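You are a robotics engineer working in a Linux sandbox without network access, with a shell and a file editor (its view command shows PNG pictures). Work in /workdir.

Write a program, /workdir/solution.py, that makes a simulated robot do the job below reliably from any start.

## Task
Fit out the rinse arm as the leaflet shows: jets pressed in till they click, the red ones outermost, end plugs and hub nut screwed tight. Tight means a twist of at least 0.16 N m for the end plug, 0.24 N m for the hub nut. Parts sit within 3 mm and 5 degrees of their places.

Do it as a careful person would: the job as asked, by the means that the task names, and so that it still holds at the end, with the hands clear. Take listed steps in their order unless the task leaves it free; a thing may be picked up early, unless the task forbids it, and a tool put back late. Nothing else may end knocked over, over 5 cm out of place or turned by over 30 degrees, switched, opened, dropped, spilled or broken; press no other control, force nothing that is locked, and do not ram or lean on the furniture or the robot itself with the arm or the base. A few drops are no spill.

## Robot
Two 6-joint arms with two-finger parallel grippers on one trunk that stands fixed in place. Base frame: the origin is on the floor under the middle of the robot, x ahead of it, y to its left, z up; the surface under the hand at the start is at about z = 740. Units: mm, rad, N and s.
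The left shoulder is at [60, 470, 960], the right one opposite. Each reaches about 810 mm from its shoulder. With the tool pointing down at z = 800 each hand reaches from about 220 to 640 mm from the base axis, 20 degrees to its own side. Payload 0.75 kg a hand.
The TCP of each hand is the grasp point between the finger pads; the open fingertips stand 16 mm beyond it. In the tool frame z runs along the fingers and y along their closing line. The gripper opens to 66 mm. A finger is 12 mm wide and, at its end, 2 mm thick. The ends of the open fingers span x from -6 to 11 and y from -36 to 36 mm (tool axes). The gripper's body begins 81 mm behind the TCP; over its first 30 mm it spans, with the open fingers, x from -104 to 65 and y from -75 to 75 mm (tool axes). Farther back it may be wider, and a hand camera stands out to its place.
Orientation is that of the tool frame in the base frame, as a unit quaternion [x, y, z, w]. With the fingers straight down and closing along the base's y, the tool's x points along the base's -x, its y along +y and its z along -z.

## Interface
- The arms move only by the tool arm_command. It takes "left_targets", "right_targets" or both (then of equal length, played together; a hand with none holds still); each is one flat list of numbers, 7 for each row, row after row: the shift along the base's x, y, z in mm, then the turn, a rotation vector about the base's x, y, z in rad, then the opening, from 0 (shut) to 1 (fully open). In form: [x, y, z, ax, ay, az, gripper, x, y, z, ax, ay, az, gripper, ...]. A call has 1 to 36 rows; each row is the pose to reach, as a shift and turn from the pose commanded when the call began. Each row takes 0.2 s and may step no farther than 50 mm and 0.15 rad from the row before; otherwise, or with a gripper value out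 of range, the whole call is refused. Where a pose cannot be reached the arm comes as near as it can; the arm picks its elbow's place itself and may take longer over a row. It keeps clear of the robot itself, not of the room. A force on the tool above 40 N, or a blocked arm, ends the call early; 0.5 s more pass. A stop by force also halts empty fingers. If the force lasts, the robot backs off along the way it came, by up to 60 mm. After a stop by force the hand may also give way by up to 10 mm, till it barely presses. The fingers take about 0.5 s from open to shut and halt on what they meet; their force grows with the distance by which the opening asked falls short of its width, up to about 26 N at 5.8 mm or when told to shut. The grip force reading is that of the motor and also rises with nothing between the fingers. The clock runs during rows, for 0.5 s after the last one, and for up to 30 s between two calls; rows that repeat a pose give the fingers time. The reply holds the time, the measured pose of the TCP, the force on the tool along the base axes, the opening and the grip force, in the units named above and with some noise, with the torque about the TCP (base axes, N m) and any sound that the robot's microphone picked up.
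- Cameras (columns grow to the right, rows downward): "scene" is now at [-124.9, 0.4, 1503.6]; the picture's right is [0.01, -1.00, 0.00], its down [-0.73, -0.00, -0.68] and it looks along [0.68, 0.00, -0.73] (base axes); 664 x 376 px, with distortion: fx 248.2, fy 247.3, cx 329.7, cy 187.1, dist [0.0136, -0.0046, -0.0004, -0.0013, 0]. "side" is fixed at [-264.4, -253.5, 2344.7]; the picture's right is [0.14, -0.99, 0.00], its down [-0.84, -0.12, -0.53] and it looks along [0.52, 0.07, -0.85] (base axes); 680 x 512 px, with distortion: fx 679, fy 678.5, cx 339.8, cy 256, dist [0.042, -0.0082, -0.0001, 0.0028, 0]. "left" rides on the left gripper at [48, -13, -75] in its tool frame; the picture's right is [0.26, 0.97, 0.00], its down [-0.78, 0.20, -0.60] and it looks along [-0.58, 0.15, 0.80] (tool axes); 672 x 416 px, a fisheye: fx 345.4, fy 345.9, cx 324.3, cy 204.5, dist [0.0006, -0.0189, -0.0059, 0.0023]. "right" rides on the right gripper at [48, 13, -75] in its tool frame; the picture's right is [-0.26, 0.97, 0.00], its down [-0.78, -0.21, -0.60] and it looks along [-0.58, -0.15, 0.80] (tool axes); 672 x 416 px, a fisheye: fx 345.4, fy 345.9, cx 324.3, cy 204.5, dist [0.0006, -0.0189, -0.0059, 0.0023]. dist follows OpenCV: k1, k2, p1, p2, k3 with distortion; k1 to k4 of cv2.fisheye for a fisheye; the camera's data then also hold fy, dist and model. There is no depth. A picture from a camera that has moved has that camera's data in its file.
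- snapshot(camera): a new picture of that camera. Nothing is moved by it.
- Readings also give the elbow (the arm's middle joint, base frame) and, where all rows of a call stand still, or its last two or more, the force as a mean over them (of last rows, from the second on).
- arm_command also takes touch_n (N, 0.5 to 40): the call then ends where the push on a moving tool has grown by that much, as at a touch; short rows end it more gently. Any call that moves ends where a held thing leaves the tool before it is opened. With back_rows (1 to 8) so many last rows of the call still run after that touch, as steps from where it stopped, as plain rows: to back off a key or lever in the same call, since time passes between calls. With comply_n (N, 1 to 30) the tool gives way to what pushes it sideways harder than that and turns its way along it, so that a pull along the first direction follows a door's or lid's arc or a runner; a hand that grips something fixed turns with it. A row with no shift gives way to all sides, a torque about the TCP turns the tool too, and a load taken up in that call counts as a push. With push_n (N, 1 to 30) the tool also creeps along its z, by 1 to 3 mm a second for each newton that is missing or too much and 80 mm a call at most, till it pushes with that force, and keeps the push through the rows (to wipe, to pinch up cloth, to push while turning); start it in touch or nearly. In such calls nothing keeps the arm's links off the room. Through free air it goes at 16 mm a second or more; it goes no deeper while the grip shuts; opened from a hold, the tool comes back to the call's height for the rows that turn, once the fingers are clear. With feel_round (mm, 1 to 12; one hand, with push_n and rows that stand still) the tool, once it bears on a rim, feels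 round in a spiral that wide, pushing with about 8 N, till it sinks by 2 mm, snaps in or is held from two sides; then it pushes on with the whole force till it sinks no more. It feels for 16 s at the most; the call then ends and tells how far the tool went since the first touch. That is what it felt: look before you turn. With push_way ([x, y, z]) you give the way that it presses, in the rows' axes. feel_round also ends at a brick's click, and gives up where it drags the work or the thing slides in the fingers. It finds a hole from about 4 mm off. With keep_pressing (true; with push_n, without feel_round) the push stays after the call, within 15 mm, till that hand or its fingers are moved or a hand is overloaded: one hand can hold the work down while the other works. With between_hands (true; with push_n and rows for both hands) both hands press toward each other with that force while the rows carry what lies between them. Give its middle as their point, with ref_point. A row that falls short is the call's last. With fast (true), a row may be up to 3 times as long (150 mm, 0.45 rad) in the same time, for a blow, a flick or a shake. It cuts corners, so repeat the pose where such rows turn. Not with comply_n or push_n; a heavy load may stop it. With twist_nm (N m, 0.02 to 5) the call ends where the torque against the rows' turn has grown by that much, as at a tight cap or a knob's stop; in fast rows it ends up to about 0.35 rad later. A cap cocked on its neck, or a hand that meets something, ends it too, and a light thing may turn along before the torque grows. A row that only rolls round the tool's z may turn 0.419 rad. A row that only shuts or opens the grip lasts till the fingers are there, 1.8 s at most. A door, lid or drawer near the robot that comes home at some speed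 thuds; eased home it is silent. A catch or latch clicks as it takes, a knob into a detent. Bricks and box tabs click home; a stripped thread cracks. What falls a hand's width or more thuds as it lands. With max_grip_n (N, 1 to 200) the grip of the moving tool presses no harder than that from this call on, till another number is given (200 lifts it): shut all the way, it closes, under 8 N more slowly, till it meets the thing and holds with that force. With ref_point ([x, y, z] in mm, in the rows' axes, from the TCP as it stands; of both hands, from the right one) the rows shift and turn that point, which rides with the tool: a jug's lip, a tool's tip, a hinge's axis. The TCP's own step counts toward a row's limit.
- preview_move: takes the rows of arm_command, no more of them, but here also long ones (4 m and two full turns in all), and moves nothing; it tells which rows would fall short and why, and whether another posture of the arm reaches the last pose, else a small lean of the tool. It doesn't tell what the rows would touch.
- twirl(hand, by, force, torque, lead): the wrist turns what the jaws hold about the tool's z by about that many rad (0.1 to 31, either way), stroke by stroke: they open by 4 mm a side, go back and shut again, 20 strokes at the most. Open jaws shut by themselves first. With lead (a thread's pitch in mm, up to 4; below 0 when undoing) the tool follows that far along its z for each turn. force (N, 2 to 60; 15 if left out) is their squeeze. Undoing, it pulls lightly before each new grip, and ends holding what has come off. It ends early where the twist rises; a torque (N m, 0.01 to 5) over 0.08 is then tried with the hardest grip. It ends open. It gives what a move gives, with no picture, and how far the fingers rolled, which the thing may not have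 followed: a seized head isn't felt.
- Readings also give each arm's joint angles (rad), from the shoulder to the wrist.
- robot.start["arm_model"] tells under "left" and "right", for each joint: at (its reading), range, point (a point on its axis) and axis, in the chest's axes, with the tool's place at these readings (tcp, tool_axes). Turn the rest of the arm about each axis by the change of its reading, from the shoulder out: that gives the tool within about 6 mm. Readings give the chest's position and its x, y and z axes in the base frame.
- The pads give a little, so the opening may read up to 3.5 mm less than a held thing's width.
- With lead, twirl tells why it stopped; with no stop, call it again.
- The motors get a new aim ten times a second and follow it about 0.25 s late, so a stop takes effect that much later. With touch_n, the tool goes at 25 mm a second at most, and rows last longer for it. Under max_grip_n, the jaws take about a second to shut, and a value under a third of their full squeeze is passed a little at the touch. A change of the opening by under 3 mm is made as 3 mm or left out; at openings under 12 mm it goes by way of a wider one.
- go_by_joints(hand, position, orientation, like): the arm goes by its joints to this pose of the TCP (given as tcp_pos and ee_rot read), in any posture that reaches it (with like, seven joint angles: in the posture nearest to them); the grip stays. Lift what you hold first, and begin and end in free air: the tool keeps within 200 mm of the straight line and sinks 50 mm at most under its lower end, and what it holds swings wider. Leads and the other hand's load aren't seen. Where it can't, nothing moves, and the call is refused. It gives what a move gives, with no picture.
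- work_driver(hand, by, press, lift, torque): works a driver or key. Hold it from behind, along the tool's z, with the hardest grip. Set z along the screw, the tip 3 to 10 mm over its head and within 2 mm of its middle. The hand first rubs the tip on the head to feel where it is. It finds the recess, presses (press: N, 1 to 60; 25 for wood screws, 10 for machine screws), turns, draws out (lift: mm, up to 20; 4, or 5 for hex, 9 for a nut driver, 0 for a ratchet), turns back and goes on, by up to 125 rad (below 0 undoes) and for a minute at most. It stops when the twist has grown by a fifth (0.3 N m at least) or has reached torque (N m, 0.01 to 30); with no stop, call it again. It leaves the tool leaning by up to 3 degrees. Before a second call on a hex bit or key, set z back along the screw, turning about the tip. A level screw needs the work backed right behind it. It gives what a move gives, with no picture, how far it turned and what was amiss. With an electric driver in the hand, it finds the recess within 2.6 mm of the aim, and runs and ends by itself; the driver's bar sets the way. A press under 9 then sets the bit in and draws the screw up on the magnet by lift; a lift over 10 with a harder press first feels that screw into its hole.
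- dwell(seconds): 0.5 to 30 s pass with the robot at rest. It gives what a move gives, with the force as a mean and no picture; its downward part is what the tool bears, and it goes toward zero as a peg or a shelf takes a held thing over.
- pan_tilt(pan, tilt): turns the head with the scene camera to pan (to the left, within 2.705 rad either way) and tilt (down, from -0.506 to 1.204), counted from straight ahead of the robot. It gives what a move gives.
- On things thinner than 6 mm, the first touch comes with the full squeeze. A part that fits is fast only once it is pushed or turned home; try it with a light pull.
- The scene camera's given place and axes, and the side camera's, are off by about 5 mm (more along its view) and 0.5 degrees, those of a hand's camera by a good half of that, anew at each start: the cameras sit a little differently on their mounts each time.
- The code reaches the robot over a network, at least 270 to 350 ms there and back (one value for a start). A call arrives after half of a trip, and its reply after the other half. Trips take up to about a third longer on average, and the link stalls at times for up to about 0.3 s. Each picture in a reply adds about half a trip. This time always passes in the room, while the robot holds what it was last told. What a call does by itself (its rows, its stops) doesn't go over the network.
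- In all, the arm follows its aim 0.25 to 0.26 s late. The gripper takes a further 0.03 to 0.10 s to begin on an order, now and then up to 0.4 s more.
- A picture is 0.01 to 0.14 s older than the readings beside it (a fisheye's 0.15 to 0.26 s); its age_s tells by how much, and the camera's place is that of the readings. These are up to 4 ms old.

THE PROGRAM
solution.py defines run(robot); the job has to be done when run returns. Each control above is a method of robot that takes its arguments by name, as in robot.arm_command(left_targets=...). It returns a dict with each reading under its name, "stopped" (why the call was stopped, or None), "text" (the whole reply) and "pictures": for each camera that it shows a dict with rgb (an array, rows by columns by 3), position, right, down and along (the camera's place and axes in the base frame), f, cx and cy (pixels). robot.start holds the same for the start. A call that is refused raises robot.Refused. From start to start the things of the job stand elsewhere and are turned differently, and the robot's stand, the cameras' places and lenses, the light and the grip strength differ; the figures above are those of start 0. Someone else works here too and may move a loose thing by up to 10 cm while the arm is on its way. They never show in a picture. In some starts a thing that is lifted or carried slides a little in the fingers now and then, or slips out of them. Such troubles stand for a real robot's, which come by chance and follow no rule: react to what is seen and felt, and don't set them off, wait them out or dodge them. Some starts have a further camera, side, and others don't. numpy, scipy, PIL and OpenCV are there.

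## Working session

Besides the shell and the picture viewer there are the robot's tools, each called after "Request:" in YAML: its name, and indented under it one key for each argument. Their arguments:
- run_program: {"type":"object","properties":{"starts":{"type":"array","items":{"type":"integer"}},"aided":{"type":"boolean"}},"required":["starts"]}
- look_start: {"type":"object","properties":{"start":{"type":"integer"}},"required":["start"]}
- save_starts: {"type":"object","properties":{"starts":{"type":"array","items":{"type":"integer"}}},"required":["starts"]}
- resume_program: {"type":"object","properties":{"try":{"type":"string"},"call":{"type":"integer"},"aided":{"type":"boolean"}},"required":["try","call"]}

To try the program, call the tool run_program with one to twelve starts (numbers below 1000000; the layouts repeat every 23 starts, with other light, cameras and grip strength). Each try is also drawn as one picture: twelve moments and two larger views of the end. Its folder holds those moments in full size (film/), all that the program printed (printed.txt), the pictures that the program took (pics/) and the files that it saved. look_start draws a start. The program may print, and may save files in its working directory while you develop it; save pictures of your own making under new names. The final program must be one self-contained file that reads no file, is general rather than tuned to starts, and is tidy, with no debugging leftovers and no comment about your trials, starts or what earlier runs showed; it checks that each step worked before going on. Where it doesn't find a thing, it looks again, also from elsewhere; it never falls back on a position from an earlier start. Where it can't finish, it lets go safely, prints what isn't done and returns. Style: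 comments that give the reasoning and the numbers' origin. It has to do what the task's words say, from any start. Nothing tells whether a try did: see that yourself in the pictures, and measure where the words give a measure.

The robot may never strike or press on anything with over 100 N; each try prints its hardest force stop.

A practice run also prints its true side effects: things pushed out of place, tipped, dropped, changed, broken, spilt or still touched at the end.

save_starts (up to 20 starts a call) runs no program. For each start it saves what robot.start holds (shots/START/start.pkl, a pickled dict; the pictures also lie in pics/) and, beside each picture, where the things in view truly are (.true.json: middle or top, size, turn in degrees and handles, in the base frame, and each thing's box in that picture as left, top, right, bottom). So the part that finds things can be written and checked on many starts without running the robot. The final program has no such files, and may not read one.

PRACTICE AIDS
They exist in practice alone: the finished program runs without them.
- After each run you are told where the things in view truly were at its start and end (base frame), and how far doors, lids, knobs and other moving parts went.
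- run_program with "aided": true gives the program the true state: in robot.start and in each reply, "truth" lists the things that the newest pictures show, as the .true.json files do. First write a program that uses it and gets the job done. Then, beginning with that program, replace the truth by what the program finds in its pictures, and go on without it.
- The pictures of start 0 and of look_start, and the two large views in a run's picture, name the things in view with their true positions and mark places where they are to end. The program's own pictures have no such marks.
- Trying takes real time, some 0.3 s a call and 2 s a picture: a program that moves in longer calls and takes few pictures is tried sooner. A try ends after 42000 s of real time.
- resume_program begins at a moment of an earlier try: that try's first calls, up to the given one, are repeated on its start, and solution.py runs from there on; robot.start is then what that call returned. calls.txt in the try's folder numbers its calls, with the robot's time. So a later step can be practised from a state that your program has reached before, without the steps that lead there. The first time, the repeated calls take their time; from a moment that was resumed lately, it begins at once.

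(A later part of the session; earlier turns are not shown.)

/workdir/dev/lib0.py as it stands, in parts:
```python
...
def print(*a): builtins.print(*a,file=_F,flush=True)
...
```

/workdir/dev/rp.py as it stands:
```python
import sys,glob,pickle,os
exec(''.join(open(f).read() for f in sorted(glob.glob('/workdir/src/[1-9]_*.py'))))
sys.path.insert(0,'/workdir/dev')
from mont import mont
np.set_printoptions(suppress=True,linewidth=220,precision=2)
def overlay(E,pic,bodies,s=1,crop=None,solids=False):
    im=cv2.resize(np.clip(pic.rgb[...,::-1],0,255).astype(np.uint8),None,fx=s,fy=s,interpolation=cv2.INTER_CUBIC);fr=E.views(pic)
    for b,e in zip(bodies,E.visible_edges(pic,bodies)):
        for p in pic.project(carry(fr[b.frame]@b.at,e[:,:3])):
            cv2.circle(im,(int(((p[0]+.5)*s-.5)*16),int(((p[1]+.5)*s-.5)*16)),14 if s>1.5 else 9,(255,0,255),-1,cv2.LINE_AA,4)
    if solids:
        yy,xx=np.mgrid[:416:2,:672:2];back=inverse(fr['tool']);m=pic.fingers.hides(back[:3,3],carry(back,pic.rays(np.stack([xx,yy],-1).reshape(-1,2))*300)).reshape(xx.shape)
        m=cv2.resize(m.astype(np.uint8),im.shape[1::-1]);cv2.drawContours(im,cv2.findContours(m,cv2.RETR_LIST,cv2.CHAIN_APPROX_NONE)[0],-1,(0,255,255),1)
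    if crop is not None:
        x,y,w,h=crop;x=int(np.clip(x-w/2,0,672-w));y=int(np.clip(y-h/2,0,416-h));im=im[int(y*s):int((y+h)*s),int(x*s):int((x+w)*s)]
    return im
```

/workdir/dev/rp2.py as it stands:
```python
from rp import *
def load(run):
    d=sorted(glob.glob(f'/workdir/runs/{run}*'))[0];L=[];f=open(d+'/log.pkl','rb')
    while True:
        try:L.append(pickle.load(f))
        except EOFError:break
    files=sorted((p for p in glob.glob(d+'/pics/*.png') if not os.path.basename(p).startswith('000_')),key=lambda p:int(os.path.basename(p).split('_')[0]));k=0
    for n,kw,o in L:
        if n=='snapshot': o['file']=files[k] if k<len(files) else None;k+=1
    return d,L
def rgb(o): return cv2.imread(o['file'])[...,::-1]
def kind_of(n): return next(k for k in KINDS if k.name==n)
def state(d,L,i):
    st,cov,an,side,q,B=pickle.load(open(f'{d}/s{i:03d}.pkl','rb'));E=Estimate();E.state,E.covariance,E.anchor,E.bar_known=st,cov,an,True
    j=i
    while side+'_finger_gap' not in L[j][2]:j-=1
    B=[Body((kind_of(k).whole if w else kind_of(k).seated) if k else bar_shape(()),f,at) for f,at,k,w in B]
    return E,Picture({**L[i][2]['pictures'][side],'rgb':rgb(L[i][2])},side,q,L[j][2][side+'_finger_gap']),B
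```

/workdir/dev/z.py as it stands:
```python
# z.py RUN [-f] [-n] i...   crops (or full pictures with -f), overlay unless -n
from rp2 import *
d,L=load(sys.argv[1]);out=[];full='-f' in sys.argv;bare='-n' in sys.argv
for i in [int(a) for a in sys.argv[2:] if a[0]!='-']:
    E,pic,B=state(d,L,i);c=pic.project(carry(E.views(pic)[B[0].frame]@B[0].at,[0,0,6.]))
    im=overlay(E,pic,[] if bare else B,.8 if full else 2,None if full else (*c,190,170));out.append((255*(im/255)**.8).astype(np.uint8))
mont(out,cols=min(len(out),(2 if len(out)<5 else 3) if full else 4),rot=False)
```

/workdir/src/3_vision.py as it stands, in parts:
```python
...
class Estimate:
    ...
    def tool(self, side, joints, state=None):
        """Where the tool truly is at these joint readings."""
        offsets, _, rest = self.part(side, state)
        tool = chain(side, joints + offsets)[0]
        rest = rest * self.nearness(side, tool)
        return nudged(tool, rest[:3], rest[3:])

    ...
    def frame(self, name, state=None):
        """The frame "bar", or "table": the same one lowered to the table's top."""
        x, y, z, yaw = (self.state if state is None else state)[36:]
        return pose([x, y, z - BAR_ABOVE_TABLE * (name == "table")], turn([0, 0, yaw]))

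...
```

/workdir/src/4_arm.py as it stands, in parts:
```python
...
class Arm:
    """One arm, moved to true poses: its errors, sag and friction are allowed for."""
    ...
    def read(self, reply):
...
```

```bash
cd /workdir; echo == 205; awk '/STEP hub nut/{c++} c>=1&&c<=2' runs/037_start205/log.txt | cut -c1-150 | grep -v survey | tail -34 | head -26; echo == 203; awk '/STEP end plug 187/{c++} c>=1' runs/037_start203/log.txt | cut -c1-150 | tail -14
```

```text
== 205
321 bar [ 0.2 -0.  35.4] lean[0.1 0.1]  sup 0.93/763 0.66/236 moved [ 0.24 -0.02  0.03]
329 bar [ 0.6  0.  35. ] lean[ 0.  -0.1]  sup 0.87/757 0.47/267 moved [ 0.65  0.   -0.01]
337 bar [ 0.6 -0.2 34.7] lean[0.  0.2]  sup 0.94/774 0.52/258 moved [ 0.64 -0.23  0.02]
345 bar [ 0.5 -0.  34.1] lean[ 0.2 -0. ]  sup 0.90/762 0.57/274 moved [ 0.54 -0.01 -0.15]
353 bar [ 0.3 -0.2 33.9] lean[0.1 0.1]  sup 0.89/757 0.68/275 moved [ 0.33 -0.16  0.14]
361 bar [ 0.5 -0.2 33.6] lean[ 0.2 -0.1]  sup 0.91/767 0.64/271 moved [ 0.48 -0.18  0.04]
369 bar [ 0.4 -0.2 33.1] lean[0.2 0. ]  sup 0.92/764 0.65/283 moved [ 0.38 -0.16 -0.09]
377 bar [ 0.  -0.2 32.8] lean[ 0.2 -0.1]  sup 0.89/761 0.74/265 moved [ 0.01 -0.17  0.05]
385 bar [-0.1 -0.2 32.4] lean[ 0.2 -0.1]  sup 0.94/760 0.64/292 moved [-0.11 -0.24 -0.02]
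393 bar [-0.  -0.2 31.9] lean[ 0.2 -0.1]  sup 0.90/759 0.73/287 moved [-0.02 -0.15 -0.09]
401 bar [ 0.  -0.2 31.7] lean[ 0.1 -0. ]  sup 0.95/760 0.73/280 moved [ 0.03 -0.23  0.14]
409 bar [ 0.   0.  31.2] lean[ 0.1 -0.1]  sup 0.92/760 0.74/265 moved [ 0.02  0.03 -0.13]
417 bar [-0.2 -0.1 30.9] lean[0.2 0.1]  sup 0.93/768 0.69/287 moved [-0.19 -0.12  0.08]
425 bar [-0.3 -0.1 30.5] lean[ 0.2 -0.1]  sup 0.90/762 0.58/293 moved [-0.28 -0.06 -0.04]
   idle  [ 0.08  0.14  0.13  0.08 -0.01 -0.03 -0.01  0.15  0.09  0.13  0.08  0.17]
439 bar [-0.4 -0.  30.4] lean[ 0. -0.]  sup 0.89/758 0.62/288 moved [-0.38 -0.03 -0.03]
   rises [ 0.11  0.01 -0.11  0.05  0.05  0.02  0.03 -0.02  0.06  0.05  0.12  0.1 ] 29.0
458 bar [-0.7 -0.2 30.3] lean[-0.   0.1]  sup 0.93/753 0.46/298 moved [-0.73 -0.21  0.2 ]
   rises [ 0.06  0.04 -0.02 -0.01  0.05  0.01  0.08 -0.07 -0.11  0.05  0.12  0.06] 29.0
477 bar [-0.5 -0.  29.8] lean[-0.2  0. ]  sup 0.88/754 0.46/289 moved [-0.51 -0.03 -0.09]
   rises [ 0.11  0.   -0.01 -0.02  0.04  0.02  0.06 -0.06  0.04  0.04  0.15  0.06] 29.0
496 bar [-0.5  0.1 29.4] lean[ 0. -0.]  sup 0.89/751 0.42/279 moved [-0.54  0.11 -0.05]
   rises [ 0.11  0.   -0.   -0.02 -0.01  0.04  0.05 -0.04  0.07  0.04  0.13  0.07] 29.0
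515 bar [-0.5  0.3 28.9] lean[-0.2 -0. ]  sup 0.89/752 0.49/284 moved [-0.54  0.32 -0.13]
   rises [0.26 0.39 0.32] 29.4
525 bar [-0.5  0.3 28.8] lean[-0.2 -0. ]  sup 0.83/769 0.43/312 moved [-0.54  0.34  0.36]
== 203
956 bar [ -0.3 186.8   4.8] lean[-1.1 -0.1]  sup 0.97/297 0.91/378 moved [-0.35 -0.2  -0.41]
964 bar [ -0.1 186.7   4.4] lean[-0.6 -0.1]  sup 0.92/297 0.93/369 moved [-0.13 -0.32 -0.02]
972 bar [ -0.3 186.7   4. ] lean[-0.6 -0. ]  sup 0.93/298 0.95/367 moved [-0.26 -0.27  0.02]
980 bar [ -0.2 186.7   3.5] lean[-0.6 -0.1]  sup 0.92/299 0.98/362 moved [-0.19 -0.35 -0.1 ]
988 bar [ -0.1 186.7   3.1] lean[-0.5  0.1]  sup 0.93/294 0.98/358 moved [-0.12 -0.33 -0.07]
996 bar [ -0.4 186.6   2.8] lean[-0.3 -0.2]  sup 0.93/297 0.95/360 moved [-0.38 -0.36  0.1 ]
1004 bar [ -0.  186.7   2.3] lean[-0.9  0.1]  sup 0.94/297 0.98/354 moved [-0.03 -0.27 -0.11]
1012 bar [ -0.3 186.7   2.1] lean[-0.5 -0.2]  sup 0.92/298 0.94/351 moved [-0.32 -0.28  0.12]
1020 bar [  0.1 186.8   1.6] lean[-0.9 -0.1]  sup 0.92/296 0.96/358 moved [ 0.06 -0.22 -0.08]
   idle  [ 0.25  0.12  0.15  0.09  0.08 -0.06  0.08  0.12 -0.16  0.21  0.22  0.26]
1034 bar [ -0.2 186.7   1.6] lean[-0.4 -0.3]  sup 0.97/297 1.00/343 moved [-0.2  -0.32 -0.03]
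   rises [ 0.03  0.13 -0.    0.03  0.03  0.05 -0.    0.09  0.37] 26.2
1050 bar [ -0.3 186.5   1.4] lean[-0.3  0. ]  sup 0.89/301 0.98/352 moved [-0.31 -0.48  0.18]
   rises [ 0.05  0.11  0.05  0.03 -0.09  0.02  0.01  0.05  0.36] 26.2
```

```bash
cd /workdir/dev; python - <<'E'
from rp2 import *
d,L=load('037_start205')
for i in list(range(516,524))+list(range(526,545)):
    n,k,o=L[i]
    if n!='snapshot':print(i,o.get('right_finger_gap'),o.get('right_force'),o.get('right_ft_torque'),o['right_tcp_pos'],(o.get('stopped') or '')[:30])
E
awk '/STEP hub nut/{c++} c==2' ../runs/037_start205/log.txt | cut -c1-150 | head -4; python z.py 037_start205 -f 515 525 $(ls ../runs/037_start205/s54*.pkl | sed 's/.*s\([0-9]*\).pkl/\1/' | grep '^54.$' | head -2)
```

```text
516 41.9 [-9.3, -3.8, 2.2] [0.02, -0.18, -0.07] [585.7, -154.2, 824.4] 
517 41.9 [2.7, 1.2, 2.9] [0.02, 0.29, 0.07] [586.1, -155.0, 824.0] 
518 29.0 [-5.9, -2.2, 2.6] [-0.05, -0.32, -0.13] [585.7, -154.6, 824.0] 
519 29.0 [14.7, 5.7, -4.1] [0.06, 0.37, 0.3] [584.3, -154.5, 823.1] 
520 29.0 [12.7, 4.9, -4.0] [0.05, 0.44, 0.5] [584.0, -154.1, 822.6] 
521 29.4 [13.4, 6.5, -3.8] [-0.22, 0.2, 0.44] [584.1, -153.5, 821.9] 
522 29.6 [-0.9, -0.8, -0.1] [0.12, 0.06, 0.12] [584.1, -153.5, 822.0] 
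523 41.6 [-0.4, 0.6, -0.6] [-0.1, 0.18, 0.07] [584.2, -153.4, 822.1] 
526 41.6 [-3.5, -2.3, 1.1] [-0.11, -0.09, 0.02] [586.8, -155.4, 823.9] 
527 41.6 [-6.0, -1.9, 1.4] [-0.02, -0.12, -0.04] [586.8, -155.4, 823.7] 
528 30.9 [0.0, -1.6, 4.0] [-0.17, 0.13, 0.06] [585.6, -154.9, 824.3] 
529 30.2 [15.9, 8.5, -5.2] [0.03, 0.37, 0.15] [584.4, -153.0, 823.6] 
530 29.0 [17.6, 7.8, -5.3] [0.01, 0.4, 0.14] [584.5, -151.8, 823.3] 
531 29.1 [17.1, 8.3, -6.1] [-0.03, 0.3, 0.54] [584.2, -150.9, 822.8] 
532 30.2 [16.1, 9.1, -6.5] [-0.08, 0.31, 0.44] [583.9, -149.9, 823.2] 
533 30.7 [15.4, 9.1, -6.0] [0.0, 0.08, 0.31] [584.2, -149.5, 823.7] 
534 29.8 [16.0, 10.4, -5.8] [-0.11, 0.22, -0.01] [585.8, -150.4, 824.6] 
535 28.6 [-5.0, -2.9, 0.8] [0.3, -0.23, 0.1] [586.8, -151.7, 825.5] 
536 28.5 [-5.0, -4.6, 1.6] [0.29, -0.21, 0.36] [588.6, -152.3, 825.9] 
537 27.2 [-2.7, -3.3, 0.1] [0.26, -0.21, 0.14] [590.9, -153.6, 826.5] 
538 22.1 [0.5, -2.6, -1.4] [0.36, -0.27, 0.03] [594.6, -156.9, 828.6] 
539 20.5 [0.2, -4.3, -0.2] [0.37, -0.3, 0.09] [595.8, -158.7, 829.1] 
540 0.0 [3.4, 3.1, -0.1] [-0.06, 0.17, -0.11] [598.0, -159.2, 833.4] stopped in row 3 (right hand):
541 0.0 [5.4, 4.0, 0.1] [-0.12, 0.17, -0.17] [598.0, -159.3, 833.4] 
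542 9.9 [7.1, 4.9, 1.2] [-0.05, 0.21, -0.13] [598.0, -159.4, 833.3] 
543 9.9 [1.3, 1.2, -5.7] [0.11, -0.21, 0.15] [597.0, -160.6, 860.5] 
544 49.9 [2.5, 1.1, -6.3] [0.13, -0.26, 0.13] [595.9, -161.3, 871.8] 
=== STEP hub nut 0 1032.9
   >> REGAINED [ 1.75 -3.03  0.  ]
547 bar [-4.3 -2.9 30.6] lean[-5.2 -0.6]  sup 0.68/556 0.49/313 moved [-4.28 -2.88 -6.98]
549 survey right ['red j', 'blue ']
```

View /tmp/m.png

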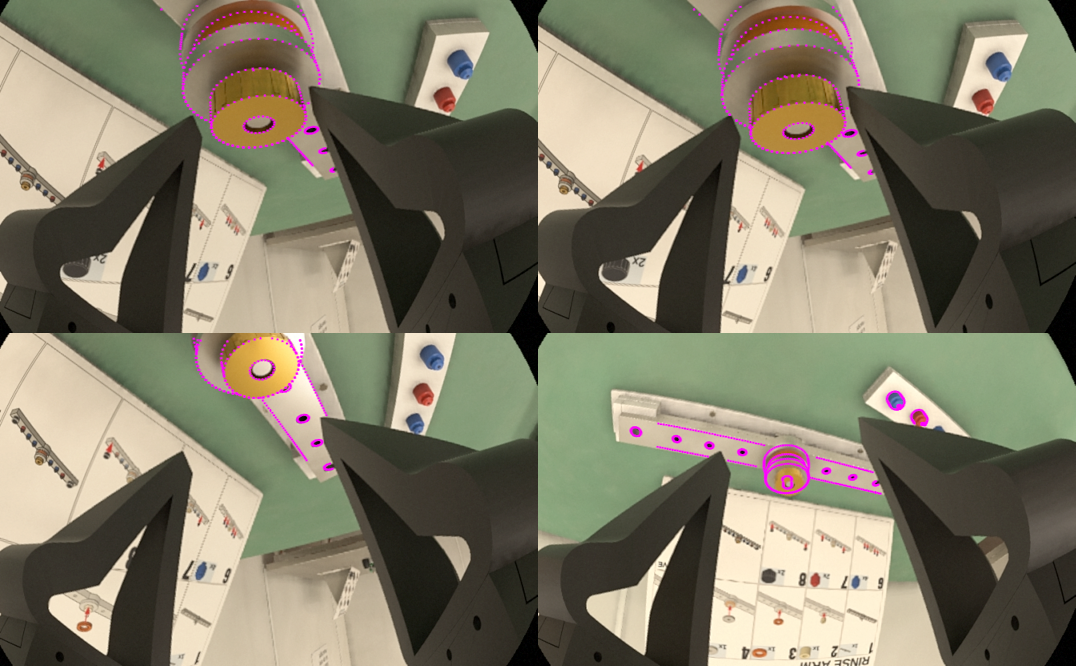

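```bash
cd /workdir; cat > dev/t31.py <<'E'
import glob,re,collections,numpy as np,sys,pickle
from scipy import ndimage
np.set_printoptions(suppress=True,linewidth=220,precision=2)
D=[]
for d in sorted(glob.glob('/workdir/runs/03[01567]_*')):
    if '035_start119' in d: continue
    t=open(d+'/log.txt').read()
    for s in t.split('=== STEP ')[1:]:
        h=s.split('\n')[0].split()
        idle=re.findall(r'idle +\[(.*?)\]',s)
        if not idle: continue
        R=[(float(m[0].split()[2]),np.array(m[1].split(),float)) for m in re.findall(r'bar \[(.*?)\].*\n +rises \[(.*?)\]',s)]
        D.append((d.split('/')[-1][:3]+'_'+d.split('start')[1],h[1]+h[2],np.array(idle[0].split(),float),R))
pickle.dump(D,open('/tmp/tw.pkl','wb'))
for name in('nut0','plug-187','plug187'):
    X=[x for x in D if x[1]==name];I=np.array([x[2] for x in X]);print(name,len(X),'idle mean',I.mean(0),'\n   sd',I.std(0))
    F=np.array([r for x in X for h,r in x[3][:-2] if len(r)==12]);print('   free n',len(F),'mean',F.mean(0),'\n   sd',F.std(0),'\n   max',F.max(0))
    A=np.array([r+x[2] for x in X for h,r in x[3][:-2] if len(r)==12]);print('   raw mean',A.mean(0),'\n   raw sd',A.std(0))
    print('   len last',[len(x[3][-1][1]) for x in X]);print('   last peak',np.sort([x[3][-1][1].max() for x in X]))
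    print('   h last',np.sort([x[3][-1][0] for x in X if x[0]>'037']))
E
python dev/t31.py
```

```text
nut0 43 idle mean [ 0.11  0.09  0.07  0.04  0.   -0.03  0.01  0.04  0.08  0.11  0.12  0.13] 
   sd [0.06 0.06 0.04 0.03 0.03 0.03 0.03 0.05 0.04 0.05 0.06 0.05]
   free n 159 mean [0.05 0.04 0.04 0.04 0.04 0.04 0.03 0.04 0.02 0.03 0.05 0.05] 
   sd [0.06 0.08 0.05 0.04 0.04 0.03 0.04 0.06 0.05 0.06 0.07 0.08] 
   max [0.25 0.28 0.19 0.16 0.15 0.11 0.14 0.24 0.15 0.3  0.35 0.36]
   raw mean [0.16 0.13 0.1  0.08 0.04 0.01 0.04 0.08 0.11 0.14 0.17 0.18] 
   raw sd [0.04 0.04 0.04 0.03 0.03 0.03 0.03 0.04 0.04 0.04 0.04 0.06]
   len last [2, 4, 5, 3, 2, 1, 2, 5, 3, 4, 2, 2, 3, 11, 1, 4, 1, 5, 4, 2, 3, 2, 2, 1, 3, 4, 2, 2, 3, 3, 3, 2, 1, 2, 2, 1, 3, 3, 2, 1, 2, 3, 5]
   last peak [0.37 0.39 0.4  0.4  0.4  0.4  0.4  0.41 0.41 0.42 0.42 0.42 0.42 0.43 0.43 0.44 0.44 0.45 0.45 0.46 0.48 0.48 0.49 0.49 0.49 0.5  0.5  0.5  0.51 0.51 0.52 0.52 0.53 0.53 0.54 0.55 0.58 0.58 0.6  0.6  0.62 0.63 0.67]
   h last [28.4 28.7 28.8 28.9 28.9 29.  29.  29.  29.1 29.1 29.1 29.3]
plug-187 41 idle mean [ 0.09  0.08  0.06  0.05  0.02 -0.   -0.03 -0.02  0.01  0.04  0.04  0.06] 
   sd [0.05 0.04 0.04 0.04 0.03 0.04 0.03 0.04 0.04 0.04 0.04 0.05]
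   free n 44 mean [0.03 0.01 0.03 0.02 0.04 0.02 0.02 0.02 0.03 0.04 0.08 0.1 ] 
   sd [0.05 0.05 0.05 0.05 0.05 0.04 0.04 0.04 0.04 0.05 0.07 0.11] 
   max [0.16 0.11 0.17 0.13 0.16 0.1  0.15 0.12 0.14 0.15 0.27 0.28]
   raw mean [ 0.13  0.1   0.1   0.07  0.06  0.03 -0.01  0.    0.03  0.08  0.12  0.16] 
   raw sd [0.05 0.05 0.05 0.05 0.04 0.03 0.03 0.03 0.03 0.05 0.07 0.11]
   len last [1, 2, 1, 1, 1, 1, 1, 1, 1, 1, 1, 1, 1, 3, 1, 1, 1, 1, 1, 1, 2, 1, 1, 1, 2, 2, 1, 2, 1, 1, 1, 1, 1, 1, 1, 1, 1, 1, 1, 1, 1]
   last peak [0.28 0.29 0.29 0.31 0.31 0.31 0.32 0.32 0.32 0.33 0.33 0.34 0.34 0.34 0.35 0.35 0.35 0.36 0.37 0.37 0.37 0.39 0.39 0.4  0.4  0.4  0.41 0.41 0.42 0.43 0.44 0.44 0.45 0.45 0.46 0.47 0.48 0.48 0.49 0.5  0.58]
   h last [0.6 0.7 0.7 0.7 0.8 0.8 0.9 1.  1.  1.  1. ]
plug187 40 idle mean [ 0.3   0.22  0.18  0.14  0.06 -0.06  0.09  0.16  0.19  0.25  0.3   0.32] 
   sd [0.05 0.09 0.05 0.05 0.05 0.03 0.05 0.04 0.07 0.05 0.08 0.09]
   free n 35 mean [ 0.01  0.04  0.04  0.03  0.03  0.04  0.   -0.    0.02  0.    0.01  0.04] 
   sd [0.08 0.06 0.07 0.06 0.07 0.03 0.07 0.05 0.06 0.07 0.11 0.13] 
   max [0.19 0.12 0.2  0.2  0.18 0.1  0.13 0.1  0.2  0.21 0.23 0.28]
   raw mean [ 0.31  0.27  0.22  0.17  0.1  -0.02  0.09  0.17  0.22  0.25  0.32  0.38] 
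   raw sd [0.07 0.08 0.05 0.04 0.04 0.02 0.04 0.05 0.05 0.07 0.11 0.13]
   len last [1, 1, 2, 1, 1, 3, 2, 2, 1, 2, 2, 4, 1, 2, 2, 2, 1, 2, 2, 2, 1, 1, 1, 1, 1, 2, 1, 3, 2, 1, 3, 2, 1, 1, 1, 1, 12, 9, 1, 2]
   last peak [0.26 0.28 0.29 0.29 0.29 0.29 0.31 0.31 0.32 0.32 0.32 0.33 0.33 0.33 0.33 0.36 0.36 0.37 0.37 0.38 0.39 0.39 0.39 0.4  0.4  0.4  0.4  0.41 0.42 0.43 0.43 0.43 0.44 0.44 0.44 0.46 0.48 0.5  0.57 0.62]
   h last [0.4 0.6 0.6 0.6 0.8 0.8 0.8 0.8 1.3 1.4]
```

```bash
cd /workdir; cat > dev/t32.py <<'E'
import glob,re,numpy as np,sys
for d in sorted(glob.glob('/workdir/runs/'+sys.argv[1]+'_*')):
    t=open(d+'/log.txt').read()
    for s in t.split('=== STEP ')[1:]:
        h=s.split('\n')[0].split()
        for m in re.finditer(r'((?: +urge .*\n)+)\d+ held .*?lean\[(.*?)\].*\n +entered\? \w+ \d+ \[(.*?)\] (\w+)',s):
            u=[np.array(x.split(),float) for x in re.findall(r'\[(.*?)\]',m[1])];l=np.array(m[2].split(),float)
            print(d[-3:],h[1][:4]+h[2],' '.join('(%.1f %.1f %.1f)'%tuple(x) for x in u),'lean %.0f'%np.hypot(*l),m[4][0])
E
python dev/t32.py '03[567]' | sort -k2,2 -s | cut -c1-110
```

```text
135 bush0 (-3.4 0.4 34.8) lean 1 T
201 bush0 (-1.9 -0.0 36.0) lean 1 T
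203 bush0 (-1.8 0.2 35.4) lean 0 T
204 bush0 (-2.6 0.4 35.9) lean 1 T
120 jet-135 (-1.1 -0.1 4.2) lean 1 F
124 jet-135 (-1.3 -0.5 3.7) lean 1 T
127 jet-135 (-1.2 -0.5 3.7) lean 1 T
128 jet-135 (-1.2 0.1 5.0) (-1.8 0.1 3.6) lean 3 T
133 jet-135 (-1.2 -0.3 4.1) lean 1 T
134 jet-135 (-1.1 -0.2 4.9) (-1.2 -0.2 2.9) lean 3 T
136 jet-135 (-0.9 -0.1 3.3) lean 1 T
201 jet-135 (-1.0 -0.6 4.1) lean 1 T
120 jet-55 (-1.5 0.1 3.1) lean 1 T
127 jet-55 (-1.3 -0.2 4.7) (-1.9 -0.1 1.5) lean 2 T
128 jet-55 (-1.9 0.8 2.7) lean 0 T
129 jet-55 (-0.8 -0.6 2.8) lean 1 T
133 jet-55 (1.4 -0.3 7.0) (-1.6 -0.4 1.1) lean 1 T
134 jet-55 (1.8 -0.9 8.0) (1.0 -0.8 8.0) (0.8 -0.8 7.8) lean 3 F
134 jet-55 (-2.2 0.2 4.2) lean 1 T
201 jet-55 (0.3 0.5 6.8) (0.1 0.5 6.8) (-0.2 0.3 6.7) lean 1 F
202 jet-55 (-2.2 0.2 3.5) lean 3 T
116 jet-95 (-0.8 -0.5 5.0) (-1.4 -0.6 1.8) lean 1 T
118 jet-95 (2.3 0.2 7.4) (-1.7 -0.7 1.1) lean 3 T
120 jet-95 (-0.9 -0.2 3.6) lean 1 T
131 jet-95 (-0.8 -0.3 4.1) lean 1 T
133 jet-95 (-1.1 -0.3 3.9) lean 1 T
203 jet-95 (-0.8 -0.4 4.2) lean 1 T
204 jet-95 (-1.1 -0.3 3.6) lean 0 T
115 jet135 (-0.5 -0.9 1.2) lean 0 T
116 jet135 (-1.2 -1.0 1.4) lean 4 T
117 jet135 (0.3 -0.8 6.9) (0.2 -1.1 7.0) (0.2 -1.1 7.1) lean 2 F
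117 jet135 (-0.1 0.4 7.5) (-0.3 -0.3 7.2) (-0.7 -0.7 7.2) lean 4 F
120 jet135 (-1.9 -0.6 1.9) lean 9 T
125 jet135 (-2.0 -0.9 3.1) lean 7 T
130 jet135 (0.4 -1.0 6.3) (-0.4 -0.7 0.8) lean 3 T
133 jet135 (-0.8 -0.6 1.1) lean 2 T
134 jet135 (-0.4 -1.1 3.7) lean 1 T
135 jet135 (-0.8 -1.1 1.9) lean 4 T
202 jet135 (-0.1 -0.8 5.7) (-1.3 -0.7 0.2) lean 3 T
204 jet135 (-0.2 -0.7 2.4) lean 1 T
115 jet55 (-0.1 1.8 7.7) (-0.1 1.6 7.5) (-0.6 1.3 7.1) lean 3 F
115 jet55 (-1.1 -0.9 1.9) lean 0 T
118 jet55 (0.6 -0.4 6.6) (0.8 -0.5 6.5) (-0.6 -1.8 -0.4) lean 5 T
120 jet55 (-0.9 -0.8 1.1) lean 1 T
121 jet55 (-0.1 -0.9 1.2) lean 2 T
122 jet55 (-0.2 -1.4 2.7) lean 2 T
123 jet55 (0.4 -1.4 2.2) lean 2 T
125 jet55 (0.2 -1.2 0.7) lean 2 T
127 jet55 (-0.4 -1.6 1.5) lean 1 T
129 jet55 (0.2 -1.1 3.1) lean 4 T
130 jet55 (0.1 -1.1 3.5) lean 6 T
131 jet55 (-0.7 -1.5 2.8) lean 3 T
132 jet55 (0.6 -1.6 1.6) lean 1 T
133 jet55 (-0.5 -1.3 1.6) lean 1 T
135 jet55 (-0.4 -0.8 1.6) lean 1 T
136 jet55 (0.2 -1.4 0.9) lean 0 T
202 jet55 (-0.7 -1.4 1.6) lean 3 T
204 jet55 (0.1 -0.8 2.6) lean 1 T
206 jet55 (-0.6 -0.8 1.3) lean 1 T
116 jet95 (0.2 -1.1 4.7) (-0.3 -0.9 1.0) lean 3 T
123 jet95 (0.1 -0.9 3.2) lean 1 T
125 jet95 (-1.0 -0.8 0.6) lean 2 T
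126 jet95 (-0.8 -0.8 1.0) lean 1 T
128 jet95 (-1.1 -0.2 3.0) lean 3 T
131 jet95 (-1.4 -0.8 1.1) lean 3 T
132 jet95 (-0.1 -0.7 4.4) (-0.1 -0.7 3.4) lean 1 T
135 jet95 (-0.7 -0.7 1.7) lean 1 T
136 jet95 (0.1 -1.2 4.8) (-0.2 -2.0 0.8) lean 1 T
200 jet95 (-1.1 -1.1 1.7) lean 2 T
201 nut0 (1.6 -0.2 42.5) (1.6 -0.2 42.6) lean 2 F
118 plug-187 (0.6 -0.0 4.5) lean 1 T
120 plug-187 (0.3 -0.1 4.4) lean 2 T
134 plug-187 (-0.8 0.5 4.5) lean 0 T
115 plug187 (-1.0 0.1 5.2) lean 1 T
116 plug187 (-1.2 -0.3 5.3) lean 1 T
120 plug187 (-0.6 0.4 5.0) lean 1 T
121 plug187 (0.2 0.0 7.8) (0.0 0.1 7.8) (-0.1 -0.1 7.5) lean 1 T
122 plug187 (-1.2 0.4 4.2) lean 1 T
119 plug187 (-1.0 0.5 4.2) lean 1 T
123 plug187 (-0.9 -0.3 5.2) lean 1 T
125 plug187 (1.1 0.2 8.4) (-2.2 -0.2 6.0) lean 13 F
126 plug187 (-0.6 -0.2 5.0) lean 1 T
128 plug187 (-0.1 0.9 5.0) lean 2 T
129 plug187 (-0.9 0.0 5.2) lean 1 T
132 plug187 (-0.5 0.1 4.9) lean 0 T
133 plug187 (-0.7 0.2 5.1) lean 1 T
134 plug187 (-0.6 -0.4 5.1) lean 1 T
135 plug187 (-0.6 -0.2 5.5) lean 1 T
136 plug187 (-1.3 0.1 5.1) lean 1 T
137 plug187 (-1.1 0.1 5.2) lean 1 T
200 plug187 (0.5 -1.1 8.7) (-5.4 -0.9 4.5) lean 21 T
201 plug187 (-1.1 -0.0 5.1) lean 1 T
202 plug187 (0.9 -0.9 8.6) (-2.8 -1.2 6.4) lean 12 F
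202 plug187 (-1.0 -0.1 5.0) lean 1 T
203 plug187 (-1.6 -0.5 5.2) lean 1 T
204 plug187 (-0.8 0.1 5.0) lean 2 T
```

```bash
cd /workdir/dev; python z.py 037_start200 903 910 924 926; python - <<'E'
from rp2 import *
d,L=load('037_start200')
E,pic,B=state(d,L,910);at=B[0].at
for i in range(906,921):
    n,k,o=L[i]
    if n=='snapshot': continue
    a=Arm.__new__(Arm);a.side='left';a.estimate=E;a.read(o);w=a.tool@at
    print(i,n[:8],a.gap,a.force,w[:3,3].round(1),np.degrees(w[:2,2]).round(1),(o.get('stopped') or '')[:30])
print(E.frame('table')[2,3])
E
```

```text
906 arm_comm 26.3 [ 4.3 -5.7 -0.8] [583.5  38.7 823.8] [ 8.3 -5.6] stopped in row 8 (left hand): 
907 arm_comm 26.3 [ 1.7 -2.1 -2.6] [579.   42.5 854. ] [ 8.2 -6. ] 
908 go_by_jo 26.3 [-10.    6.9  -1.2] [579.4  40.6 856.9] [ 8.  -5.5] 
909 arm_comm 26.3 [ 0.5 -2.   3.4] [408.9   0.8 775. ] [  7.  -11.2] 
911 arm_comm 26.3 [  8.4 -10.7  -7.7] [410.4   0.1 758.2] [-0.1 -0. ] 
912 arm_comm 26.3 [ 6.5 -7.6 -4. ] [410.9  -0.1 758.6] [-0.2  0.1] 
913 arm_comm 26.3 [ 4.4 -6.1 -2.6] [410.1  -1.7 759.4] [-0.1  0.6] 
914 arm_comm 26.3 [ 3.9 -1.7 -1.9] [410.6  -1.9 759.8] [-0.1  0.8] 
915 arm_comm 38.3 [-1.5  2.9 -0.7] [410.2  -1.3 759.5] [0.  0.6] 
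916 arm_comm 38.3 [ 1.9 -1.9 -6.4] [409.8  -1.7 799. ] [0.2 0.5] 
917 arm_comm 38.3 [-1.9  2.9 -0.9] [409.9  -1.8 799.4] [0.2 0.5] 
918 arm_comm 48.2 [ 2.3 -1.9 -0.8] [410.1  -1.8 799.5] [0.2 0.5] 
919 arm_comm 48.2 [ 0.6 -1.3 -6.7] [408.9  -1.8 828.3] [0.3 0.6] 
920 arm_comm 48.2 [ 7.1 -5.3 -2.1] [429.3 213.6 936.9] [ 12.8 -11.6] 
738.38243965699
```

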